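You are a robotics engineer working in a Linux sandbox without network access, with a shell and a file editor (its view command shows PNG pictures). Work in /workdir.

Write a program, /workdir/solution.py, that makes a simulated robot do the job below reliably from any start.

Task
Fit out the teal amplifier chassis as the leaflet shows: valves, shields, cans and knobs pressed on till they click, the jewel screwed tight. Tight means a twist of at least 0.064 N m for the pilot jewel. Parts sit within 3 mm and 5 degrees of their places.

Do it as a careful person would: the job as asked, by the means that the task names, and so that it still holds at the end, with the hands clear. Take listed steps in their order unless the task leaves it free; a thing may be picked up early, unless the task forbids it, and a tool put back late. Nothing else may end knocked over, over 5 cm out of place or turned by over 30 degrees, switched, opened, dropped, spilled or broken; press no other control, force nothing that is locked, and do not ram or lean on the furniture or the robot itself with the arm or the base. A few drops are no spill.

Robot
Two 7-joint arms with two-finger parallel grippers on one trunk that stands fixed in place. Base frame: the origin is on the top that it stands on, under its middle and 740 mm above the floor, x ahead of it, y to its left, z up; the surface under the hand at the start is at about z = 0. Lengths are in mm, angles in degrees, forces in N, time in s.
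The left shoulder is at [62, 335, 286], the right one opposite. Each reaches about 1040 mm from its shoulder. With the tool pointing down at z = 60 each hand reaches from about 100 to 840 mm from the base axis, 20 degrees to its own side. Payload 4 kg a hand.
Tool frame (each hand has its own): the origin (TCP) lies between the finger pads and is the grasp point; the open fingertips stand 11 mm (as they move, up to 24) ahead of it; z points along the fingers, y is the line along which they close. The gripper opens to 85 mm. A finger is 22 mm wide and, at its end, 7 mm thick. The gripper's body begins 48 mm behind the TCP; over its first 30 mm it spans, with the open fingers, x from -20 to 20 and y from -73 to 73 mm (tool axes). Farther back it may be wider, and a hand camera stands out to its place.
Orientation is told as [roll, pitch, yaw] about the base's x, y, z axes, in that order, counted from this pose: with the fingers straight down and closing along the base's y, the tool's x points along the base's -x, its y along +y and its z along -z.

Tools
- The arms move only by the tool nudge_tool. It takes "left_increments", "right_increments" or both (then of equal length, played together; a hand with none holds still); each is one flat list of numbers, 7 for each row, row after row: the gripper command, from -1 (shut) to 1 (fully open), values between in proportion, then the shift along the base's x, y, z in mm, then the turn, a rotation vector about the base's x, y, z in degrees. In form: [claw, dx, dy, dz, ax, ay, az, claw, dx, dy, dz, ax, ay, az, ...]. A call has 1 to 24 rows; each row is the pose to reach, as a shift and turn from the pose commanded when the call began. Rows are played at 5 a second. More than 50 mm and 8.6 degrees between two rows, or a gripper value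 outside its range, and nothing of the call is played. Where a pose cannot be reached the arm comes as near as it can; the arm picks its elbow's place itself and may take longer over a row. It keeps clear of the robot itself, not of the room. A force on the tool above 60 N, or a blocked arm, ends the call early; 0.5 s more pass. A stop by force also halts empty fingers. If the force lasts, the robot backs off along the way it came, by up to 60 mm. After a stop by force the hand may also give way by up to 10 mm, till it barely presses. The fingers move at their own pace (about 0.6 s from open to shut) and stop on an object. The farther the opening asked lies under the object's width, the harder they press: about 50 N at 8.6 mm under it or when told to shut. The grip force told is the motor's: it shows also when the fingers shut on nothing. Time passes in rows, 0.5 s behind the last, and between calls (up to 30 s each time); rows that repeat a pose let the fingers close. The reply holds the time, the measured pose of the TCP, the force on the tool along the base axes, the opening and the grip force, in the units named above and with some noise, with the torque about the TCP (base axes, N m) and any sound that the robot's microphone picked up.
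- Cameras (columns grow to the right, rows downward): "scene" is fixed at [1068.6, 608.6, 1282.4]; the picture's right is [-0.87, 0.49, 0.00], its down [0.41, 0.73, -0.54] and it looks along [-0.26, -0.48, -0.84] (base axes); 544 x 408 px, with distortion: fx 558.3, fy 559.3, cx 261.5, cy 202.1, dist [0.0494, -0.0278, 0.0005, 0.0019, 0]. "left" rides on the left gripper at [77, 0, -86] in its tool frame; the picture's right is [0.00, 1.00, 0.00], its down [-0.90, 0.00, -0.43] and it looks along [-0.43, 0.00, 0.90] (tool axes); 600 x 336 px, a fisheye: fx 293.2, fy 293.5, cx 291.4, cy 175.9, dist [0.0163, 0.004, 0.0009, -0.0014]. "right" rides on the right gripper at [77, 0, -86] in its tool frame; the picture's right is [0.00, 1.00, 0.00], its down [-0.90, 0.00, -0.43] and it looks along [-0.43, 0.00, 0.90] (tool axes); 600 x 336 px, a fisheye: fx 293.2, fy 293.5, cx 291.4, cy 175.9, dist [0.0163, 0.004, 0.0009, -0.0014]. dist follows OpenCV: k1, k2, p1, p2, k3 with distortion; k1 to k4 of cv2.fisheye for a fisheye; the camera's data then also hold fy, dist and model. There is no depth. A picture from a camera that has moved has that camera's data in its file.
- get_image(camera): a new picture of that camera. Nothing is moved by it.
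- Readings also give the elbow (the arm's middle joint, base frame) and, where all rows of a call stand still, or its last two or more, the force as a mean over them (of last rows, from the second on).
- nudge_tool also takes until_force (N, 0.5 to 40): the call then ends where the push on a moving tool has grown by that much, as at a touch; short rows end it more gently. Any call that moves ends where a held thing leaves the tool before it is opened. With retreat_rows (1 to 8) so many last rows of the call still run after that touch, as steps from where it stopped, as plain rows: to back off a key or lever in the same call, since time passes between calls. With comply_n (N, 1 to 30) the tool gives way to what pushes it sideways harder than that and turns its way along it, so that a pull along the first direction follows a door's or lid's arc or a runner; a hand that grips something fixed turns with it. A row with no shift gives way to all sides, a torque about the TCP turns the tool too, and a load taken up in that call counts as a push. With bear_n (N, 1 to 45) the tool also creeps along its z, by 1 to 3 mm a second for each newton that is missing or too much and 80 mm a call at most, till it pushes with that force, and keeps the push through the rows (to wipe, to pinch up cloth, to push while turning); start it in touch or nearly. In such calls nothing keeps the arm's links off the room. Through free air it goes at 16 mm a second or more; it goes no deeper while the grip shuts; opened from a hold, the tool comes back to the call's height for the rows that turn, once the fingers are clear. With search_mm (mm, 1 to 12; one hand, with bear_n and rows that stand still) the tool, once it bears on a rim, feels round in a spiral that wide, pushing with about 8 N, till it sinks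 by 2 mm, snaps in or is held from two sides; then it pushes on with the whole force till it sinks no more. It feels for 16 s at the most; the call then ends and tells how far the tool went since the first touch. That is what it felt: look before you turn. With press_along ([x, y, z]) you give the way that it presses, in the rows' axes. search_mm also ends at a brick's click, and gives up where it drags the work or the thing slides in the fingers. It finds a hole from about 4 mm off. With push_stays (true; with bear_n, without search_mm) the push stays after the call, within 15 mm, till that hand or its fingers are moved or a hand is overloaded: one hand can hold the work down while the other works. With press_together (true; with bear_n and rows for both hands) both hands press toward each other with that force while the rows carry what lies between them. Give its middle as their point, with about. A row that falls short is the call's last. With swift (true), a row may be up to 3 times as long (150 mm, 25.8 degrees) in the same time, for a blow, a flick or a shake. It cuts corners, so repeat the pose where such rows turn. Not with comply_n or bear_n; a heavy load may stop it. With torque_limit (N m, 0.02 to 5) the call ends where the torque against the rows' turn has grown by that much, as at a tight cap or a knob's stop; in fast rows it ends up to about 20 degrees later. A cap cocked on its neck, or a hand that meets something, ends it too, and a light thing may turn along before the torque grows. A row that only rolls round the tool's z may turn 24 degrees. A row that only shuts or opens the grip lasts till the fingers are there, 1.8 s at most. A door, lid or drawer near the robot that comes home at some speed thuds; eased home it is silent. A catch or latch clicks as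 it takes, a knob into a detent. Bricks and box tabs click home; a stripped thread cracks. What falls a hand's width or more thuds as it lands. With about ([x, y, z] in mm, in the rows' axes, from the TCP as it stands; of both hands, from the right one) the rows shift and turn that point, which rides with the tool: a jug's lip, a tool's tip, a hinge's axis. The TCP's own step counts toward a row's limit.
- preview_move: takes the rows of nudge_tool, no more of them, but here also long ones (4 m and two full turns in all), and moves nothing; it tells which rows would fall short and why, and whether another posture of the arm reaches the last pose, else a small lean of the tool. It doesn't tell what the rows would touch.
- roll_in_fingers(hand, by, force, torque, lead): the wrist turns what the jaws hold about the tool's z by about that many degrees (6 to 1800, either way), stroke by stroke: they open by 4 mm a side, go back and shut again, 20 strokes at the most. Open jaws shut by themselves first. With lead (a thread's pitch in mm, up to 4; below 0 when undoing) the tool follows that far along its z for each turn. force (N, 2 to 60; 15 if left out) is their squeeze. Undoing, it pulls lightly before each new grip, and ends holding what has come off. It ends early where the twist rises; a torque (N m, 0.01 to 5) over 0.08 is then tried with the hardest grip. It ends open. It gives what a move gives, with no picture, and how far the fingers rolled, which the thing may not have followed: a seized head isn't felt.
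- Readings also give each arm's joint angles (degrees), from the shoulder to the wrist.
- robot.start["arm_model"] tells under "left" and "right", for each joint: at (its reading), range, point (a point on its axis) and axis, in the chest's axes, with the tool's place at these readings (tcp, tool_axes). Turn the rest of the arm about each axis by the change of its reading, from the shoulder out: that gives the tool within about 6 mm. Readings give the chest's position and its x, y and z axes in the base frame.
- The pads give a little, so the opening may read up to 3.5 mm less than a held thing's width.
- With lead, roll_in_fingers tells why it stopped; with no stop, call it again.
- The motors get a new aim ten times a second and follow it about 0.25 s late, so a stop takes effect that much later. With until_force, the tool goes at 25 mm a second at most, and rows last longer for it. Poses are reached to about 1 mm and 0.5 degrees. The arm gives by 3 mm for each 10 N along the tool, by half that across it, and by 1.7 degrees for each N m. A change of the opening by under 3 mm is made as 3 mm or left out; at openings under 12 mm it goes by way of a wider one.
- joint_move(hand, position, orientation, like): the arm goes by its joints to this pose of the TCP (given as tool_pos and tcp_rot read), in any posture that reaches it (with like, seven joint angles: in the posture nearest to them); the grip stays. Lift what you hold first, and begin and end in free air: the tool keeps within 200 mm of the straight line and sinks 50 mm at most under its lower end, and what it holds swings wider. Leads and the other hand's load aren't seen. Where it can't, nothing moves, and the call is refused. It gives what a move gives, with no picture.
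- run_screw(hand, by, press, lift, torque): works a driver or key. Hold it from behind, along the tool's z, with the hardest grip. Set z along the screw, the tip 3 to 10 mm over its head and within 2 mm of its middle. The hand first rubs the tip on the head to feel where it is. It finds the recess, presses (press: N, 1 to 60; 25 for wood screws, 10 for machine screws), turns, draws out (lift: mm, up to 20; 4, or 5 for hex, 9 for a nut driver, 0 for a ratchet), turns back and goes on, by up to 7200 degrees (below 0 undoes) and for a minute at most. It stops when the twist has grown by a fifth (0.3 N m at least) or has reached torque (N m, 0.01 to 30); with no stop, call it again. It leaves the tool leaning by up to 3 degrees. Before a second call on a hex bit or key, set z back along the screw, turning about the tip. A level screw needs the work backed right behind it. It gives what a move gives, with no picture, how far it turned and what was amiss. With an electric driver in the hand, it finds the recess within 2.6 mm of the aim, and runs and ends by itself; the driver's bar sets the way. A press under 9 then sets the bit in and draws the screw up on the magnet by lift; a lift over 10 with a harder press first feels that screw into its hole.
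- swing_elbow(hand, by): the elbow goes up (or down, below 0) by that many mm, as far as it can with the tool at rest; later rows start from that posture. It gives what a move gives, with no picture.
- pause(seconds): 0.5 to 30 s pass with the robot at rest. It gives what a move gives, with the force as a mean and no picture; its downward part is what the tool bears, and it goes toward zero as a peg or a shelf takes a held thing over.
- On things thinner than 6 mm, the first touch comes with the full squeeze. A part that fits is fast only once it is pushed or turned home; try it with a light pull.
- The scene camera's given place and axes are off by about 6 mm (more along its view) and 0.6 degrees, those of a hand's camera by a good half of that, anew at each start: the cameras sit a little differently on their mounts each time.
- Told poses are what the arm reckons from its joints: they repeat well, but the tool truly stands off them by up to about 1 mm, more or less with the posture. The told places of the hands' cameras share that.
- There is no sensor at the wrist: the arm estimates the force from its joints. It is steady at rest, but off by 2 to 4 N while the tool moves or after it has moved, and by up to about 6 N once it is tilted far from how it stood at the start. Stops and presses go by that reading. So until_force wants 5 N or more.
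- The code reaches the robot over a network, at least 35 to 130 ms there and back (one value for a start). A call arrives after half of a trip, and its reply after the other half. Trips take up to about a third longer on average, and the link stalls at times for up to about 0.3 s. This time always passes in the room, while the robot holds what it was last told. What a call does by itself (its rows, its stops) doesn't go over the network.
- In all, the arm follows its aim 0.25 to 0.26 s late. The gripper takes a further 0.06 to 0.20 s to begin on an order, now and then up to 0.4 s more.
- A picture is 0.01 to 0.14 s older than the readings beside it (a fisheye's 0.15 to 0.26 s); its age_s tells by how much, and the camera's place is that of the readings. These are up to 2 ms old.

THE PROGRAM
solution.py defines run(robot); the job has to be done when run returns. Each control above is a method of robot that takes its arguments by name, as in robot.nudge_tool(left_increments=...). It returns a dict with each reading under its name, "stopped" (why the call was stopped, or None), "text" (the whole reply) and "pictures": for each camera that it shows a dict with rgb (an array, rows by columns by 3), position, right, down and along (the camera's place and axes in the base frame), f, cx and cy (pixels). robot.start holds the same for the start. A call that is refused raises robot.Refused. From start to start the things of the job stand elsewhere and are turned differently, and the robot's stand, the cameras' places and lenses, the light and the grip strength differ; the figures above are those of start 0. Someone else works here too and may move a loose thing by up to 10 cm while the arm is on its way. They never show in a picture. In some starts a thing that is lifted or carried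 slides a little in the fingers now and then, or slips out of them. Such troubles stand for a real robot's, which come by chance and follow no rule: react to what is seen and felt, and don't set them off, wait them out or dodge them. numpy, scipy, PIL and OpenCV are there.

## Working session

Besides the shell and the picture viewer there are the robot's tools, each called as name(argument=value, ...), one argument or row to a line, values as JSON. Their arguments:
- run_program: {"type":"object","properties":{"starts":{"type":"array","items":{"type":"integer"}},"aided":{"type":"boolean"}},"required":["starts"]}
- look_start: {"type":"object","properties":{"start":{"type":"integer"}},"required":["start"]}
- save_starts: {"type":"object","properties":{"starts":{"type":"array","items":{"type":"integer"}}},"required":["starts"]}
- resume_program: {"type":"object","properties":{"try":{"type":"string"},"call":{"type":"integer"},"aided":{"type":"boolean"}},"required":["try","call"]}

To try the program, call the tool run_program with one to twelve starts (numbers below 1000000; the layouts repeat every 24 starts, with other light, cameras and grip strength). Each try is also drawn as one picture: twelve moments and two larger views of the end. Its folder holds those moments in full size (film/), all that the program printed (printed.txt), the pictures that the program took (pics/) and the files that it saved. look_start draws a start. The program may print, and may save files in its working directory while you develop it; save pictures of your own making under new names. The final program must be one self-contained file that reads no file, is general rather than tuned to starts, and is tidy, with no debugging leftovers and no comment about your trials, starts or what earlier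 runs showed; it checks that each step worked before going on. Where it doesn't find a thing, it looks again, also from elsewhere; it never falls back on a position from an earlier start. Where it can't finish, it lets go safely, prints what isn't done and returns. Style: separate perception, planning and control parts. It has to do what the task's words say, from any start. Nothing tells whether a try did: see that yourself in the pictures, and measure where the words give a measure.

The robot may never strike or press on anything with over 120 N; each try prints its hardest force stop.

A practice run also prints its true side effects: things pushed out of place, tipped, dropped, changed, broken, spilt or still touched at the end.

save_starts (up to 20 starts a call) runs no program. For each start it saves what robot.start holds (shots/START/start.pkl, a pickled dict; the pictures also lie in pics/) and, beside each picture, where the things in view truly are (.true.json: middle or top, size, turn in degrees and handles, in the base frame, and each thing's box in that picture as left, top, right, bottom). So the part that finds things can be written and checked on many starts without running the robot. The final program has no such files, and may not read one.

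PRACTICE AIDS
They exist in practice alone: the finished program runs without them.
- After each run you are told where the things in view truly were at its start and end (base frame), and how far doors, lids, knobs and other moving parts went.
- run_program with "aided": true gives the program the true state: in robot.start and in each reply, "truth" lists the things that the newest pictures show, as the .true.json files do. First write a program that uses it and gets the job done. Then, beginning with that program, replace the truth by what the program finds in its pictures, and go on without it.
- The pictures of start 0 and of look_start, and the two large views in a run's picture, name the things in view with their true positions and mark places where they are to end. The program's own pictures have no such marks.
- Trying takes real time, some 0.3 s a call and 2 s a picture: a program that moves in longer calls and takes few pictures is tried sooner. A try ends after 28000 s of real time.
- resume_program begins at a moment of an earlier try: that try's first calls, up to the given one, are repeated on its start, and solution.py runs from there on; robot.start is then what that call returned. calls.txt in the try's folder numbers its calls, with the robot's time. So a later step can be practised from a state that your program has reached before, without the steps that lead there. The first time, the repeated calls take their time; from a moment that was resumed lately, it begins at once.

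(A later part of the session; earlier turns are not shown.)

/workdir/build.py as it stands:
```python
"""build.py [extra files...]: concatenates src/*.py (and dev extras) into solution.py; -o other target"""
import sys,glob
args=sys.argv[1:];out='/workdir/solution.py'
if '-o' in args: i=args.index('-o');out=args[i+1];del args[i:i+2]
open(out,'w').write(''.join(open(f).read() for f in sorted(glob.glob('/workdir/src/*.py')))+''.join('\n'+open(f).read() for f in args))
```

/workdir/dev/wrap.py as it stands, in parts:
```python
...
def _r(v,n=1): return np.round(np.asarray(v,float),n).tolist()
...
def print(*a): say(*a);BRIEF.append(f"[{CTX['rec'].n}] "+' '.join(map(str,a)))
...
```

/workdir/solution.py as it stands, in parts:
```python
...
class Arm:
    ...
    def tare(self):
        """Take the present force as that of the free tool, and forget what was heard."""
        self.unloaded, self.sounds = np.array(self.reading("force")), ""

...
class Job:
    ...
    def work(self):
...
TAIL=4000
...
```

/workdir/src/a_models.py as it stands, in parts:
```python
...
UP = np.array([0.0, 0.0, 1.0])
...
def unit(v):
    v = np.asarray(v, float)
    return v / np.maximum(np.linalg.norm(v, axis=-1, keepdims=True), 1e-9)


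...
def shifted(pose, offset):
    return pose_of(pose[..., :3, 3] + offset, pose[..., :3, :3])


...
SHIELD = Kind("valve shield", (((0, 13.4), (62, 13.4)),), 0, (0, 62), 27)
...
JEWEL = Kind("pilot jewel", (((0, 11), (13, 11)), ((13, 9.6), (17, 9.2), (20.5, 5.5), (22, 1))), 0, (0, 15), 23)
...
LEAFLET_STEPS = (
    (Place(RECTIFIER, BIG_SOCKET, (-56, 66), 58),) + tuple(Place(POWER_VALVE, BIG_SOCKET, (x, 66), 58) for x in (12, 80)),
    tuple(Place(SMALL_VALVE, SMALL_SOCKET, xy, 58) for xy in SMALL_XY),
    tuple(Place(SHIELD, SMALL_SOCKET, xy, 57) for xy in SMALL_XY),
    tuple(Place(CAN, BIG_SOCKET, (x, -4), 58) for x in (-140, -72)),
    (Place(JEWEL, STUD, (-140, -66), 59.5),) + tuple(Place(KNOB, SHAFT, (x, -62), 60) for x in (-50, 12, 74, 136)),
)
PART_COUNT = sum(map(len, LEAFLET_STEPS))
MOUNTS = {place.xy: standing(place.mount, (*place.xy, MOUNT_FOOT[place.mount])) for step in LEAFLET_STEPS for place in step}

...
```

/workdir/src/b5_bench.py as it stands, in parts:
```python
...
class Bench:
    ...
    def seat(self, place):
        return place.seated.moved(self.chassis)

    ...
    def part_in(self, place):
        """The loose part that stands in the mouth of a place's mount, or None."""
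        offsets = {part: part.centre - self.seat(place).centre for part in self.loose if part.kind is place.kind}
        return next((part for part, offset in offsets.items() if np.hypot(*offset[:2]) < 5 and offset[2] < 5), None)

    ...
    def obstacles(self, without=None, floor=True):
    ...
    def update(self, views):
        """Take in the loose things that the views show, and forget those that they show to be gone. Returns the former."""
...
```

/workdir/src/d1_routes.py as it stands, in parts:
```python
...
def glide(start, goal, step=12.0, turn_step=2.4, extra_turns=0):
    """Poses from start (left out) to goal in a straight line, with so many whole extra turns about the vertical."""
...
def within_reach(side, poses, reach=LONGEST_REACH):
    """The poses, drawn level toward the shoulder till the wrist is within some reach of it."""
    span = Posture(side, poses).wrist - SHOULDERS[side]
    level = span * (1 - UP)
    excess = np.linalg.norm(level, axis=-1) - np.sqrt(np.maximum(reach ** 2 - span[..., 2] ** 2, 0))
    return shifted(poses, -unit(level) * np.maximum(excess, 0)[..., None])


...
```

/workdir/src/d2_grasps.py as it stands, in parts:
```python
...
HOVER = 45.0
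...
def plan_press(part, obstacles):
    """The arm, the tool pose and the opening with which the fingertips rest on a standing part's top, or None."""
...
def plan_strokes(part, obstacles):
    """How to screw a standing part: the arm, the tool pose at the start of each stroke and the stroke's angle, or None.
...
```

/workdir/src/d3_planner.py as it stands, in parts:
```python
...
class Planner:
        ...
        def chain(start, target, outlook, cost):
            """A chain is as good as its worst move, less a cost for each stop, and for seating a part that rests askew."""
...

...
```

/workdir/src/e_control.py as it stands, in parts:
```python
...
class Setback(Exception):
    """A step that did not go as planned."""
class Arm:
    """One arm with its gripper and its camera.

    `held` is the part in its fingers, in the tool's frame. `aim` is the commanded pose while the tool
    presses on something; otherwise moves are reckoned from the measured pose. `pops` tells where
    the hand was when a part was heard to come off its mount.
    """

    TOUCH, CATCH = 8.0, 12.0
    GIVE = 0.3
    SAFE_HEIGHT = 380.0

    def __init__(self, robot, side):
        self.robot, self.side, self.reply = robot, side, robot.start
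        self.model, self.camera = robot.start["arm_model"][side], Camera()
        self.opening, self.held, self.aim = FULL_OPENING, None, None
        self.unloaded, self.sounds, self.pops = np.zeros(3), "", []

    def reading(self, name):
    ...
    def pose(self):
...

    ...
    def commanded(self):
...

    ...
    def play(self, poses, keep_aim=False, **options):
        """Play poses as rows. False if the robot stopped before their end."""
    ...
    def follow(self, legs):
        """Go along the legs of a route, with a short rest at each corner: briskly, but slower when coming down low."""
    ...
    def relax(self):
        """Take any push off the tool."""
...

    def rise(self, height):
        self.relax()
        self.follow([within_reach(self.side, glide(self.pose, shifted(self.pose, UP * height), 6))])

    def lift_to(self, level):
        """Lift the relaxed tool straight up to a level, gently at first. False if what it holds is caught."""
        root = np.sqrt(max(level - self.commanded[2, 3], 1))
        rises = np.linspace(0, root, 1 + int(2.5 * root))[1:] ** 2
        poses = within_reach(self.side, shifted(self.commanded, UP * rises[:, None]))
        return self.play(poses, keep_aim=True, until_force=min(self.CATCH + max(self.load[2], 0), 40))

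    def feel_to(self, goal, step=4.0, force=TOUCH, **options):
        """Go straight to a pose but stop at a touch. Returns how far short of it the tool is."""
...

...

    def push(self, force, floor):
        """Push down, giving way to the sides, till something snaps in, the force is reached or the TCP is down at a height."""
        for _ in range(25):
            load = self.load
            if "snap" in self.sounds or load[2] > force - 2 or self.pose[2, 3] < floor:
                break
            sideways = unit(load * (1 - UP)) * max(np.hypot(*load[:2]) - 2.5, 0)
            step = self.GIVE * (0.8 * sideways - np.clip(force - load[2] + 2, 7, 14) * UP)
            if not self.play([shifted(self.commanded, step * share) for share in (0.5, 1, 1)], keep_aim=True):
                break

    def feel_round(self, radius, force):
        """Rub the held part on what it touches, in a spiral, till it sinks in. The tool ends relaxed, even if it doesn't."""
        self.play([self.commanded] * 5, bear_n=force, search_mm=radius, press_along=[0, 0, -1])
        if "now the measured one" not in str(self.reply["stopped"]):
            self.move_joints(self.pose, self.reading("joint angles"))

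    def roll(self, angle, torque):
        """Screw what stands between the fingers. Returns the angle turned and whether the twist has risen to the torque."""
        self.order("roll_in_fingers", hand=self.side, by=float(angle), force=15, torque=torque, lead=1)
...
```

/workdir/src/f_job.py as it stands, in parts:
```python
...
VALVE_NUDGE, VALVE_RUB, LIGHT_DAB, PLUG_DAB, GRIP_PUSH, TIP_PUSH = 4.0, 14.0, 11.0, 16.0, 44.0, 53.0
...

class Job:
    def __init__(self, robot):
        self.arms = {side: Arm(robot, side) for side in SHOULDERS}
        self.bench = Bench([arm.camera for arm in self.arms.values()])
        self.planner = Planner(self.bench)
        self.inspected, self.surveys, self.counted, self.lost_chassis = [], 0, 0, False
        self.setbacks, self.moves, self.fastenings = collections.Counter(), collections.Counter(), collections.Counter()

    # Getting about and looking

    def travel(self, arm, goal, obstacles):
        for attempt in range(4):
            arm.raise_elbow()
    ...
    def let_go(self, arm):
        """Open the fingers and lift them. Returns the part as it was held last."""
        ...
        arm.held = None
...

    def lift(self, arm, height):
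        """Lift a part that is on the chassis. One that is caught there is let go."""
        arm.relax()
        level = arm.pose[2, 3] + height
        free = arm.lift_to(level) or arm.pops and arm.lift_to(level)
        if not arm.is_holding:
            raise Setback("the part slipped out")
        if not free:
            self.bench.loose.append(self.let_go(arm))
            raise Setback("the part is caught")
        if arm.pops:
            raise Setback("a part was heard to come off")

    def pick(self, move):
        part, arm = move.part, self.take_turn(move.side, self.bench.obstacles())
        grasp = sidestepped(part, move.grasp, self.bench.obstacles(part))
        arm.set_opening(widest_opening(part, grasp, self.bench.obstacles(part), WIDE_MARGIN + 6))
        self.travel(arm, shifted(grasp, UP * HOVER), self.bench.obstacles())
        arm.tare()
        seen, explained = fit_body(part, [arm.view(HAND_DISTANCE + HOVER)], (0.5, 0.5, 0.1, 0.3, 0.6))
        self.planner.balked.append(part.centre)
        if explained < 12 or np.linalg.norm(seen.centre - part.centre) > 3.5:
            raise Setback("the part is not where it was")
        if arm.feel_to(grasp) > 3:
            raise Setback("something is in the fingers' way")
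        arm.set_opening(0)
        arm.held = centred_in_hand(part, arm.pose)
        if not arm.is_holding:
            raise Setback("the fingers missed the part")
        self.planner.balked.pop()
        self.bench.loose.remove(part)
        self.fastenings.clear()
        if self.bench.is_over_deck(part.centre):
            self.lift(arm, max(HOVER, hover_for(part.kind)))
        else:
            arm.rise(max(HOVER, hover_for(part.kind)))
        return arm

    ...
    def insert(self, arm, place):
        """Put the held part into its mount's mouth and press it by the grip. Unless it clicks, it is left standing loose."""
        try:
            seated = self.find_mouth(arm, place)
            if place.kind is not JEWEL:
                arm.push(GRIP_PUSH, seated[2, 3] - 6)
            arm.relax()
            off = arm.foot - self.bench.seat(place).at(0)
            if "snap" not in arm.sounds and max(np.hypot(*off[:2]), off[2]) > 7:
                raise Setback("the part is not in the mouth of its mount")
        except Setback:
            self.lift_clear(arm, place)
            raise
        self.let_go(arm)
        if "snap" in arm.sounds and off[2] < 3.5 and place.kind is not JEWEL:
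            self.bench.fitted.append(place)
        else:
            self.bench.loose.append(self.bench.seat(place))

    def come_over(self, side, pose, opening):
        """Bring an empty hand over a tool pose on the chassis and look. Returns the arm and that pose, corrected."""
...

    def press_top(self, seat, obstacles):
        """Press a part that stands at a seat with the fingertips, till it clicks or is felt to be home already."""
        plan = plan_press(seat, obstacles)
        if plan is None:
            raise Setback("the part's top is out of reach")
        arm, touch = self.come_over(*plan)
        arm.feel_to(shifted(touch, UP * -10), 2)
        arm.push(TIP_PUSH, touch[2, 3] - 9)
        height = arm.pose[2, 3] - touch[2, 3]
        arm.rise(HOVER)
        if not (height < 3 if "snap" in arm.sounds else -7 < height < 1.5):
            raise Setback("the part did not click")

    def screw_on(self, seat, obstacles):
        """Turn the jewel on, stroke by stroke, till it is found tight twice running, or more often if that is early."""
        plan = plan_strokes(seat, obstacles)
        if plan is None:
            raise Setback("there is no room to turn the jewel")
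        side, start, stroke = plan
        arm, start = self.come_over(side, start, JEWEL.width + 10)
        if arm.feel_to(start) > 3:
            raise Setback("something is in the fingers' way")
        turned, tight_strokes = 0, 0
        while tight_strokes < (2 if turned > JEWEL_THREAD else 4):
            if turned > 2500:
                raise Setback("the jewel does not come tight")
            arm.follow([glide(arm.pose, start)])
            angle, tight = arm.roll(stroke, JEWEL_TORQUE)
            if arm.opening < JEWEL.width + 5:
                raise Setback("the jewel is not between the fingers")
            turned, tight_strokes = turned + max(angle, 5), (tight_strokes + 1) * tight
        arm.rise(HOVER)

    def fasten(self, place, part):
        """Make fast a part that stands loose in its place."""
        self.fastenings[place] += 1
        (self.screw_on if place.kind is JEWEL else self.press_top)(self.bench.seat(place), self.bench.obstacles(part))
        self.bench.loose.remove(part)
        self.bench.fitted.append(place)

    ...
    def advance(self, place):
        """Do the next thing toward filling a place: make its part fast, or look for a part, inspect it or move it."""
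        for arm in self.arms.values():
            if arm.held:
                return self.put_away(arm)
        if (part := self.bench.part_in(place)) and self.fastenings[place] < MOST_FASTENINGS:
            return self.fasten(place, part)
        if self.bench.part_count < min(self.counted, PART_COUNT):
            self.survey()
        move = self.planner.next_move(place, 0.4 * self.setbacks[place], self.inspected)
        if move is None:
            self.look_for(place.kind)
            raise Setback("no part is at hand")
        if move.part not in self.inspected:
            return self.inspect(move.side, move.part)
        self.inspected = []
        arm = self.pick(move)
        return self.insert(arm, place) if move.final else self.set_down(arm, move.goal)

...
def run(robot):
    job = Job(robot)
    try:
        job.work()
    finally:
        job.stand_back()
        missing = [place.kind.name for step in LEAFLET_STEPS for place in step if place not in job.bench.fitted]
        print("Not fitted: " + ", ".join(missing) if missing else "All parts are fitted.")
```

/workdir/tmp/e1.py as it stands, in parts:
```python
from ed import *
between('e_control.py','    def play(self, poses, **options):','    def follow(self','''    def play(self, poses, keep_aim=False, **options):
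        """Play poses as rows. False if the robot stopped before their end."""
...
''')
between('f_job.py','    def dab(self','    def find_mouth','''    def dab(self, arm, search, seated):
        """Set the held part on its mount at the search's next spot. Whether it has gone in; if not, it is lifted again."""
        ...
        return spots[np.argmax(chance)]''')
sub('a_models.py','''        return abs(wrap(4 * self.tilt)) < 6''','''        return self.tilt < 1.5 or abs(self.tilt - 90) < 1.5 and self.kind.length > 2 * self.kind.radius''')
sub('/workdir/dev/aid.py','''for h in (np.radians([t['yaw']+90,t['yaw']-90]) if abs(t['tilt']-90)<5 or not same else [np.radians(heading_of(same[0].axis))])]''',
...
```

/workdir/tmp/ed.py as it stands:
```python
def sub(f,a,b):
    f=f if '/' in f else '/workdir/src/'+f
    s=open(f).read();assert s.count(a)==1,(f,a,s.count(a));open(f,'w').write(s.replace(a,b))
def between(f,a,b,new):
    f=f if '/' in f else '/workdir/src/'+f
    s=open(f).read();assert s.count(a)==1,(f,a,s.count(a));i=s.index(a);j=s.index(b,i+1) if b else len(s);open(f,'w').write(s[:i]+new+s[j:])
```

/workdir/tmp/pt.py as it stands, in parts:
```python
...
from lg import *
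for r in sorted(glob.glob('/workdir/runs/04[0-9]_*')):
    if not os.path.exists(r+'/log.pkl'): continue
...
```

resume_program(
  try="048_start135",
  call=576,
  aided=true,
)

```text
start 135: the program ran to its end; ended at 1114 s after 32 calls; force stops 0; side effects: none; picture: runs/050_start135/film.png
truly, at the start (base frame, mm): valve amplifier chassis middle [666.0, 1.0, 62.0], turned -91.0 degrees; small valve middle [496.0, 423.0, 10.0], turned 50.0 degrees; small valve middle [612.0, 226.0, 22.0], turned 107.0 degrees; small valve middle [532.0, 381.0, 22.0], turned 124.0 degrees; valve shield middle [697.0, 280.0, 25.0], turned -56.0 degrees; valve shield middle [651.0, 369.0, 25.0], turned -73.0 degrees; valve shield middle [569.0, -358.0, 25.0], turned 3.0 degrees; power valve middle [438.0, -180.0, 18.0], turned 177.0 degrees; power valve middle [525.0, 270.0, 60.0], turned -90.0 degrees; rectifier valve middle [424.0, -274.0, 16.0], turned -138.0 degrees; capacitor can middle [768.0, -297.0, 28.0], turned -7.0 degrees; capacitor can middle [493.0, -338.0, 28.0], turned 14.0 degrees; control knob middle [546.0, -409.0, 10.0], turned 43.0 degrees; control knob middle [792.0, -396.0, 10.0], turned 21.0 degrees; control knob middle [700.0, 232.0, 22.0], turned -66.0 degrees; control knob middle [727.0, 425.0, 12.0], turned 180.0 degrees
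truly, at the end (base frame, mm): valve amplifier chassis middle [667.0, 1.0, 62.0], turned -91.0 degrees; small valve middle [496.0, 423.0, 10.0], turned 50.0 degrees; small valve middle [613.0, 226.0, 22.0], turned 107.0 degrees; small valve middle [506.0, -5.0, 40.0], turned -13.0 degrees; valve shield middle [698.0, 281.0, 25.0], turned -56.0 degrees; valve shield middle [652.0, 370.0, 25.0], turned -73.0 degrees; valve shield middle [569.0, -358.0, 25.0], turned 3.0 degrees; power valve middle [731.0, -80.0, 105.0], turned -160.0 degrees; power valve middle [737.0, -12.0, 106.0], turned 158.0 degrees; rectifier valve middle [734.0, 56.0, 98.0], turned -143.0 degrees; capacitor can middle [769.0, -297.0, 28.0], turned -7.0 degrees; capacitor can middle [494.0, -338.0, 28.0], turned 14.0 degrees; control knob middle [546.0, -409.0, 10.0], turned 43.0 degrees; control knob middle [792.0, -396.0, 10.0], turned 21.0 degrees; control knob middle [701.0, 232.0, 22.0], turned -66.0 degrees; control knob middle [727.0, 425.0, 12.0], turned 180.0 degrees
[0] start [734.0, -12.2, 174.6] [0.0, -26.0, -0.0] F [-3.0, -2.0, 4.0] w 19.9 stopped in row 3 (right hand): the arm was blocked; the commanded pose is now the measured []
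[1] rest [734.1, -12.2, 173.5] [0.0, -26.0, -0.0] F [-2.0, -1.0, 1.0] w 23.2 stopped in row 1 (right hand): the held thing left the tool; the commanded pose is now the []
[2] bear45 a [741.7, -11.1, 174.8] [0.0, -28.0, -0.0] F [-2.0, -2.0, 4.0] w 19.9 stopped in row 10 (right hand): the arm was blocked; the commanded pose is now the measure []
[3] up [733.9, -12.1, 180.6] [1.0, -26.0, -0.0] F [1.0, -2.0, 0.0] w 22.8  []
[4] up [734.3, -12.4, 182.9] [0.0, -26.0, 0.0] F [1.0, -1.0, -1.0] w 22.8  []
[5] touch [734.5, -11.7, 174.6] [0.0, -26.0, -0.0] F [0.0, -0.0, 2.0] w 23.2 stopped in row 10 (right hand): the force on the tool changed by as much as was asked; the []
[6] bear45 stays [742.5, -12.1, 175.5] [0.0, -28.0, -0.0] F [-2.0, -2.0, 4.0] w 19.2 stopped in row 24 (right hand): the arm was blocked; the commanded pose is now the measure []
[7] pause [742.9, -12.1, 175.3] [0.0, -29.0, -0.0] F [-1.0, -2.0, 4.0] w 19.6  []
[8] up [734.1, -11.8, 181.1] [0.0, -26.0, -0.0] F [0.0, -1.0, 1.0] w 22.4  []
[9] up [734.4, -11.9, 182.5] [0.0, -26.0, 0.0] F [1.0, -2.0, 0.0] w 22.4  []
[10] touch [734.1, -12.2, 175.6] [1.0, -26.0, -0.0] F [-0.0, 0.0, 3.0] w 22.4 stopped in row 9 (right hand): the force on the tool changed by as much as was asked; the  []
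[18] push32 [734.4, -12.0, 174.2] [1.0, -27.0, -1.0] F [-4.0, -2.0, 30.0] w 23.6  []
[18] dev [-3.5, -1.5, -26.9]
[19] quick1 [732.9, -12.0, 175.3] [2.0, -28.0, -1.0] F [-2.0, -2.0, 4.0] w 19.6 stopped in row 1 (right hand): the arm was blocked; the commanded pose is now the measured []
[19] relax [732.9, -12.0, 175.3] [2.0, -28.0, -1.0] F [-2.0, -2.0, 4.0] w 19.6 stopped in row 1 (right hand): the arm was blocked; the commanded pose is now the measured []
[28] push32 [734.3, -13.4, 174.8] [2.0, -30.0, -1.0] F [-5.0, -3.0, 31.0] w 20.3  []
[29] quick2 [733.9, -13.3, 174.7] [2.0, -30.0, -1.0] F [-6.0, -3.0, 34.0] w 20.3  []
[30] relax [733.9, -13.5, 175.3] [2.0, -30.0, -1.0] F [-3.0, -1.0, 6.0] w 19.9  []
[32] cpu 0 calls 32 pics 0 MB 97
```

```bash
cd /workdir && cp -r src tmp/src_048
python3 - <<'E'
import sys; sys.path.insert(0,'tmp')
from ed import sub,between
sub('e_control.py','''    GIVE = 0.3
''','''    GIVE, MOST_LAG = 0.3, 33.0
''')
between('e_control.py','    def rise(self, height):','    def lift_to(','''    def rise(self, height):
        """Go straight up, and on if a thing leaves the fingers on the way."""
        self.relax()
        goal = shifted(self.pose, UP * height)
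        for _ in range(2):
            self.follow([within_reach(self.side, glide(self.pose, goal, 6))])
            if "left the tool" not in str(self.reply["stopped"]):
                break

''')
between('e_control.py','    def push(self, force, floor):','    def feel_round(','''    def push(self, force, floor):
        """Push down, giving way to the sides, till something snaps in, the force is reached or the TCP is down at a height.

        A stretched arm is soft, and a call must not end with the tool lagging far behind its aim. So the last
        of the force may come from a stroke that goes deeper and comes back.
        """
        for _ in range(25):
            load, lag = self.load, self.commanded[:3, 3] - self.pose[:3, 3]
            if "snap" in self.sounds or load[2] > force - 2 or self.pose[2, 3] < floor:
                break
            if last := np.linalg.norm(lag) > self.MOST_LAG:
                step, shares = lag * (force / max(load[2], 0.55 * force) - 1), (0.3, 0.6, 0.8, 1, 1, 1, 0.5, 0)
            else:
                sideways = unit(load * (1 - UP)) * max(np.hypot(*load[:2]) - 2.5, 0)
                step, shares = self.GIVE * (0.8 * sideways - np.clip(force - load[2] + 2, 7, 14) * UP), (0.5, 1, 1)
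            if not self.play([shifted(self.commanded, step * share) for share in shares], keep_aim=True) or last:
                break

''')
sub('f_job.py','''class Job:
    def __init__(self, robot):
''','''class Job:
    """The whole task. `latched` holds the places whose part has been heard to click or has withstood a light pull."""

    def __init__(self, robot):
''')
sub('f_job.py','''        self.inspected, self.surveys, self.counted, self.lost_chassis = [], 0, 0, False
''','''        self.inspected, self.latched, self.surveys, self.counted, self.lost_chassis = [], set(), 0, 0, False
''')
between('f_job.py','    def lift(self, arm, height):','    def pick(','''    def lift(self, arm, height):
        """Lift a part that is on the chassis, with a light pull. One that is caught there is let go.

        A pop on the way is the part's own, unless it is a shield, which may draw its valve out.
        """
        arm.relax()
        level, earlier = arm.pose[2, 3] + height, len(arm.pops)
        free = arm.lift_to(level) or arm.pops and arm.lift_to(level)
        if arm.held.kind is not SHIELD:
            del arm.pops[earlier:]
        if not arm.is_holding:
            raise Setback("the part slipped out")
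        if not free:
            self.bench.loose.append(part := self.let_go(arm))
            self.latched.update(place for place in PLACES if self.bench.part_in(place) is part)
            raise Setback("the part is caught")
        if arm.pops:
            raise Setback("a part was heard to come off")

''')
sub('f_job.py','''left standing loose."""
        try:
''','''left standing loose."""
        self.latched.discard(place)
        try:
''')
sub('f_job.py','''        if "snap" in arm.sounds and off[2] < 3.5 and place.kind is not JEWEL:
''','''        if "snap" in arm.sounds and place.kind is not JEWEL:
            self.latched.add(place)
        if place in self.latched and off[2] < 3.5:
''')
between('f_job.py','    def press_top(','    def screw_on(','''    def press_top(self, place, obstacles):
        """Press the part that stands in a place with the fingertips. One that has latched before need not click again."""
        plan = plan_press(self.bench.seat(place), obstacles)
        if plan is None:
            raise Setback("the part's top is out of reach")
        arm, touch = self.come_over(*plan)
        arm.feel_to(shifted(touch, UP * -10), 2)
        met = arm.pose[2, 3]
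        arm.push(TIP_PUSH, touch[2, 3] - 9)
        height = min(met, arm.pose[2, 3]) - touch[2, 3]
        arm.rise(HOVER)
        if "snap" in arm.sounds:
            self.latched.add(place)
        elif place not in self.latched or height < -7:
            raise Setback("the part did not click")
        if height > 3.5:
            raise Setback("the part stands too high")

''')
sub('f_job.py','def screw_on(self, seat, obstacles):','def screw_on(self, place, obstacles):')
sub('f_job.py','plan_strokes(seat, obstacles)','plan_strokes(self.bench.seat(place), obstacles)')
sub('f_job.py','else self.press_top)(self.bench.seat(place), self.bench.obstacles(part))','else self.press_top)(place, self.bench.obstacles(part))')
sub('f_job.py','for step in LEAFLET_STEPS for place in step if place not in job.bench.fitted]','for place in PLACES if place not in job.bench.fitted]')
sub('f_job.py','min(self.counted, PART_COUNT)','min(self.counted, len(PLACES))')
sub('a_models.py','PART_COUNT = sum(map(len, LEAFLET_STEPS))','PLACES = tuple(itertools.chain(*LEAFLET_STEPS))')
sub('a_models.py','for step in LEAFLET_STEPS for place in step}','for place in PLACES}')
E
grep -n "PART_COUNT" src/*.py dev/*.py tmp/*.py | grep -v "sol_" | cut -c1-120; cat src/d1_routes.py | sed -n 1,130p
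```

```text
def split_turn(rotation):
    """A tool's orientation as a lean from straight down (a rotation vector) after a turn about the vertical."""
    z = rotation[:, 2]
    lean = unit(np.cross(-UP, z)) * angle_between(-UP, z)
    level = Rotation.from_rotvec(-lean, degrees=True).as_matrix() @ rotation @ TOOL_DOWN
    return lean, heading_of(level[:, 0])


def glide(start, goal, step=12.0, turn_step=2.4, extra_turns=0):
    """Poses from start (left out) to goal in a straight line, with so many whole extra turns about the vertical."""
    (lean_a, yaw_a), (lean_b, yaw_b) = split_turn(start[:3, :3]), split_turn(goal[:3, :3])
    yaw = wrap(yaw_b - yaw_a) + 360 * extra_turns
    shift = goal[:3, 3] - start[:3, 3]
    count = int(np.ceil(max(np.linalg.norm(shift) / step, np.hypot(yaw, 1.15 * np.linalg.norm(lean_b - lean_a)) / turn_step, 1)))
    share = np.arange(1, count + 1) / count
    leans = Rotation.from_rotvec(lean_a + share[:, None] * (lean_b - lean_a), degrees=True).as_matrix()
    return pose_of(start[:3, 3] + share[:, None] * shift, leans @ turn(UP, yaw_a + share * yaw) @ TOOL_DOWN)


def within_reach(side, poses, reach=LONGEST_REACH):
    """The poses, drawn level toward the shoulder till the wrist is within some reach of it."""
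    span = Posture(side, poses).wrist - SHOULDERS[side]
    level = span * (1 - UP)
    excess = np.linalg.norm(level, axis=-1) - np.sqrt(np.maximum(reach ** 2 - span[..., 2] ** 2, 0))
    return shifted(poses, -unit(level) * np.maximum(excess, 0)[..., None])


def twists_along(side, poses, twist):
    """The last joint's angle along a path that begins with it at `twist`."""
    return twist + np.cumsum(wrap(np.diff(Posture(side, poses).twist, prepend=twist)))


def legs_through(side, corners, twist):
    """Glides from corner to corner that turn the way round that the last joint allows, and that joint's angles."""
    legs, twists = [], [twist]
    for start, goal in itertools.pairwise(corners):
        turns = round(twists_along(side, glide(start, goal), twists[-1])[-1] / 360)
        legs.append(within_reach(side, glide(start, goal, extra_turns=turns)))
        twists.extend(twists_along(side, legs[-1], twists[-1]))
    return legs, np.array(twists)


def plan_route(side, start, goal, twist, spheres, obstacles):
    """Legs of a free way from start to goal, as low as may be: up, across and down. None if there is none.

    Where the straight way across strains the arm, the route passes a point halfway with the tool upright.
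    """
    ends = np.array([start, goal])
    needed = arm_gap(side, ends, spheres, obstacles) - 0.5
    enough_ease, routes = min(Posture(side, ends).ease.min(), 0) - 2, []
    for detour, rise in itertools.product((False, True), (0, 25, 50, 80, 120, 170, 230, 300)):
        corners = list(shifted(ends, UP * np.maximum(ends[:, 2, 3].min() + rise - ends[:, 2, 3], 0)[:, None]))
        if detour:
            across = np.concatenate(legs_through(side, corners, twist)[0])
            middle = across[len(across) // 2]
            upright = pose_of(middle[:3, 3], turn(UP, split_turn(middle[:3, :3])[1]) @ TOOL_DOWN)
            corners.insert(1, within_reach(side, upright, 640))
        legs, twists = legs_through(side, [start, *corners, goal], twist)
        path = np.concatenate(legs)
        away = np.linalg.norm(path[:, None, :3, 3] - ends[:, :3, 3], axis=-1)
        gaps = arm_gap(side, path, spheres, obstacles)
        wanted = np.minimum((needed + np.maximum(away - 40, 0) / 8).min(axis=1), 12)
        if np.all(gaps >= np.minimum(wanted, wanted / 3)):
            ease = min(Posture(side, path).ease.min(), 172 - abs(twists[1:]).max(), enough_ease)
            scraping = max(-gaps[len(legs[0]) - 1:-len(legs[-1])].min(), 0)
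            routes.append((ease + min((gaps - wanted).min(), 0) - 20 * scraping, legs))
            if routes[-1][0] >= enough_ease:
                break
    return max(routes, key=lambda route: route[0])[1] if routes else None


def camera_aimed(target, direction, distance, yaw):
    """The tool pose whose camera sees the target from a direction, at the middle of the picture's free part."""
    rotation = turn(UP, yaw) @ TOOL_DOWN
    sight = rotation @ CAMERA_IN_TOOL[:3, :3] @ unit([0, -0.12, 1])
    lean = unit(np.cross(sight, -direction)) * angle_between(sight, -direction)[..., None]
    rotation = Rotation.from_rotvec(lean, degrees=True).as_matrix() @ rotation
    return pose_of(target + np.asarray(distance)[..., None] * direction - rotation @ CAMERA_IN_TOOL[:3, 3], rotation)


def plan_look(side, start, target, wanted, distance, spheres, obstacles, used=()):
    """A tool pose near `start` that shows the target from about the wanted direction, and not from a used one.

    Returns the pose, the direction and the camera's distance, or None.
    """
    azimuth, slant, yaw, stretch = grid_of(range(0, 360, 20), (8, 22, 36, 48), range(0, 360, 30), (1, 1.25)).T
    directions = turn(UP, azimuth) @ turn([0, 1, 0], slant) @ UP
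    poses = camera_aimed(target, directions, distance * stretch, yaw)
    turning = np.linalg.norm(turn_vector(poses[:, :3, :3] @ start[:3, :3].T), axis=1)
    lean = angle_between(poses[:, :3, 2], -UP)
    cost = angle_between(directions, wanted) + turning / 10 + 60 * (stretch - 1) + lean / 8
    for direction in used:
        cost += 3 * np.maximum(32 - angle_between(directions, direction), 0)
    order = np.argsort(cost)
    order = order[(Posture(side, poses[order]).ease > 5) & (lean[order] < 52)]
    for batch in np.array_split(order, 8):
        ends = np.linspace(0.15, 0.9, 12)[:, None] * distance * directions[batch, None]
        free = (arm_gap(side, poses[batch], spheres, obstacles) > 13) & (obstacles.distances(target + ends, 0).min(axis=1) > -8)
        free[free] = is_open_above(poses[batch[free]], spheres + [0, 0, 0, 12], obstacles)
        if free.any():
            best = batch[np.argmax(free)]
            return poses[best], directions[best], distance * stretch[best]
    return None
```

```bash
cd /workdir && cat > dev/x_look.py <<'E'
CAP=520;TAIL=1500
def _run(robot):
    s=robot.start
    if 'arm_model' not in s: s['arm_model']=pickle.load(open('/workdir/shots/15/start.pkl','rb'))['arm_model']
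    J=Job(robot);a=J.arms['right'];a.opening=22;home=a.pose
    a.rise(8);a.tare();a.feel_to(shifted(home,UP*-10),2);a.push(37,0)
    lag=a.commanded[:3,3]-a.pose[:3,3];F=a.load[2];step=lag*(53/F-1)
    a.play([shifted(a.commanded,step*k) for k in (0.3,0.6,0.8,1,1,1,0.5,0)],keep_aim=True,until_force=float(49-F))
    print('pulse',_r(lag),_r(F),_r(step),a.reply['stopped'],_r(a.pose[:3,3]))
    a.rise(120)
    J.work()
E
python3 build.py dev/wrap.py dev/x_look.py && python3 -m py_compile solution.py
```

```text
(no output)
```

resume_program(
  try="048_start135",
  call=576,
  aided=true,
)

```text
start 135: the program ran to its end; ended at 2017 s after 520 calls; force stops 0; side effects: none; picture: runs/051_start135/film.png
truly, at the start (base frame, mm): valve amplifier chassis middle [666.0, 1.0, 62.0], turned -91.0 degrees; small valve middle [496.0, 423.0, 10.0], turned 50.0 degrees; small valve middle [612.0, 226.0, 22.0], turned 107.0 degrees; small valve middle [532.0, 381.0, 22.0], turned 124.0 degrees; valve shield middle [697.0, 280.0, 25.0], turned -56.0 degrees; valve shield middle [651.0, 369.0, 25.0], turned -73.0 degrees; valve shield middle [569.0, -358.0, 25.0], turned 3.0 degrees; power valve middle [438.0, -180.0, 18.0], turned 177.0 degrees; power valve middle [525.0, 270.0, 60.0], turned -90.0 degrees; rectifier valve middle [424.0, -274.0, 16.0], turned -138.0 degrees; capacitor can middle [768.0, -297.0, 28.0], turned -7.0 degrees; capacitor can middle [493.0, -338.0, 28.0], turned 14.0 degrees; control knob middle [546.0, -409.0, 10.0], turned 43.0 degrees; control knob middle [792.0, -396.0, 10.0], turned 21.0 degrees; control knob middle [700.0, 232.0, 22.0], turned -66.0 degrees; control knob middle [727.0, 425.0, 12.0],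 turned 180.0 degrees
truly, at the end (base frame, mm): valve amplifier chassis middle [669.0, 2.0, 62.0], turned -91.0 degrees; small valve middle [669.0, -60.0, 86.0], turned -143.0 degrees; small valve middle [507.0, 70.0, 22.0], turned 90.0 degrees; small valve middle [671.0, 2.0, 86.0], turned 69.0 degrees; valve shield middle [699.0, 281.0, 25.0], turned -56.0 degrees; valve shield middle [653.0, 370.0, 25.0], turned -73.0 degrees; valve shield middle [571.0, -357.0, 25.0], turned 3.0 degrees; power valve middle [733.0, -79.0, 105.0], turned -159.0 degrees; power valve middle [735.0, -11.0, 105.0], turned 161.0 degrees; rectifier valve middle [736.0, 57.0, 98.0], turned -142.0 degrees; capacitor can middle [770.0, -296.0, 28.0], turned -6.0 degrees; capacitor can middle [495.0, -338.0, 28.0], turned 14.0 degrees; control knob middle [546.0, -409.0, 10.0], turned 43.0 degrees; control knob middle [792.0, -396.0, 10.0], turned 21.0 degrees; control knob middle [702.0, 233.0, 22.0], turned -66.0 degrees; control knob middle [727.0, 425.0, 12.0], turned 180.0 degrees
[14] pulse [-4.7, -2.6, -32.9] 34.5 [-2.5, -1.4, -17.7] stopped in row 5 (right hand): the force on the tool changed by as much as was asked; the commanded pose now lies on the row's line, as far along as the tool got [733.4, -12.1, 174.1]
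[117] rectifier valve: the part did not click
[133] rectifier valve: the part did not click
[151] power valve: the part did not click
[167] power valve: the part did not click
[186] power valve: the part did not click
[203] power valve: the part did not click
[218] rectifier valve: the part is caught
[256] power valve: the part did not click
[272] power valve: the part did not click
[291] power valve: the part did not click
[309] power valve: the part did not click
[328] power valve: the part is caught
[366] power valve: the part did not click
[382] power valve: the part did not click
[396] power valve: the part is caught
[520] CAP
[520] cpu 76 calls 520 pics 85 MB 263
```

```bash
cd /workdir && cp tmp/sol_048.py solution.py; sed -n '/\[39[0-9] /,$p' runs/051_start135/trace.txt | cut -c1-230 | head -50; python3 tmp/pt.py 2>/dev/null | tail -0; sed -i "s#04\[0-9\]_\*#'+sys.argv[1]+'*#" tmp/pt.py; python3 tmp/pt.py 051 | sed 's/np.float64//g'
```

```text
[395 t1776]   pushes 1 CAUGHT
[396 t1778] power valve: the part is caught
[396 t1778]   RECOVER []
[398 t1780]   FASTEN power valve (80, 66) top 151
[400 t1783]   refit True [-0.0, 0.3] -90.9
[412 t1802]   pushes 1 173.5@34/5
[423 t1824] PICK right small valve [507.0, -4.0, 40.0] err [0.1, -0.4, -0.5] tilt 0/0 sure 3.1 lean 15 grip 15 merit 12.9 -> SEAT
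[431 t1843]   held err [1.3, -0.5, 0.2] tilt 0/0 
[431 t1843]   refit True [-0.1, 0.0] -90.9
[433 t1847]   held err [0.6, 0.1, -0.0] tilt 0/0 
[443 t1858]   pushes 3 [0.1,3.8,58.1]@12/4S [0.1,3.8,58.1]@12/4S [0.2,3.8,58.1]@-1/2S
[452 t1882] PICK left small valve [496.0, 425.0, 10.0] err [-0.4, 1.7, -0.0] tilt 90/90 sure 2.3 lean 0 grip 90 merit 4.3 -> ('LIE', [506.0, 176.0, 22.0])
[461 t1902]   held err [-0.8, -0.1, 0.2] tilt 90/90 
[474 t1930] PICK right small valve [507.0, 175.0, 22.0] err [-0.4, 0.5, 0.0] tilt 90/91 sure 3.8 lean 30 grip 60 merit 8.1 -> SEAT
[486 t1955]   held err [1.8, -0.4, 2.1] tilt 0/1 
[486 t1955]   refit True [0.2, 0.2] -90.9
[488 t1958]   held err [1.5, -0.6, 1.8] tilt 0/1 
[497 t1969]   pushes 3 [62.6,4.4,60.3]@11/1S [62.6,4.4,60.3]@11/1S [62.6,4.4,60.4]@-1/1S
[508 t1995] PICK left small valve [613.0, 228.0, 22.0] err [-0.9, 1.0, -0.0] tilt 90/90 sure 3.6 lean 0 grip 90 merit 4.7 -> ('LIE', [506.0, 71.0, 22.0])
[516 t2010]   held err [-0.4, 0.2, 0.2] tilt 90/90 
[520 t2017] CAP
[520 t2017] cpu 76 calls 520 pics 85 MB 263
051_start135 105 lean 16 w19 first -1.2 min -1.9 last 32.7 Fmax 35   [('rectifier', 98.0)] [98.0]
051_start135 122 lean 16 w20 first -2.1 min -2.6 last -2.0 Fmax 36   [('rectifier', 98.0)] [98.0]
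051_start135 140 lean 24 w23 first 2.1 min 1.6 last 1.8 Fmax 34   [('power val', 105.0)] [105.0]
051_start135 156 lean 24 w20 first 2.0 min 1.0 last 1.8 Fmax 34   [('power val', 105.0)] [105.0]
051_start135 175 lean 16 w20 first 2.1 min 1.4 last 1.9 Fmax 36   [('power val', 105.0)] [105.0]
051_start135 191 lean 16 w21 first 1.9 min 1.4 last 34.3 Fmax 38   [('power val', 105.0)] [105.0]
051_start135 225 lean 16 w20 first -1.1 min -1.8 last 27.5 Fmax 35   [('rectifier', 98.0)] [98.0]
051_start135 245 lean 24 w24 first 1.2 min 0.7 last 1.7 Fmax 36   [('power val', 105.0)] [105.0]
051_start135 261 lean 24 w23 first 0.9 min 0.3 last 1.0 Fmax 34   [('power val', 105.0)] [105.0]
051_start135 279 lean 16 w20 first 2.5 min 1.6 last 2.1 Fmax 43   [('power val', 105.0)] [105.0]
051_start135 296 lean 16 w20 first 1.2 min 0.2 last 32.3 Fmax 43   [('power val', 105.0)] [105.0]
051_start135 335 lean 24 w22 first 2.5 min 1.5 last 35.4 Fmax 38   [('power val', 105.0)] [105.0]
051_start135 354 lean 16 w23 first 1.3 min 0.9 last 34.6 Fmax 37   [('power val', 105.0)] [105.0]
051_start135 371 lean 16 w23 first 0.8 min 0.3 last 1.4 Fmax 35   [('power val', 105.0)] [105.0]
051_start135 403 lean 16 w22 first 1.3 min 0.7 last 34.4 Fmax 35   [('power val', 105.0)] [105.0]
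```

```bash
cd /workdir && python3 build.py -o tmp/sol_052.py && python3 build.py dev/wrap.py && python3 -m py_compile solution.py && awk 'length>130' tmp/sol_052.py | wc -l
```

```text
0
```

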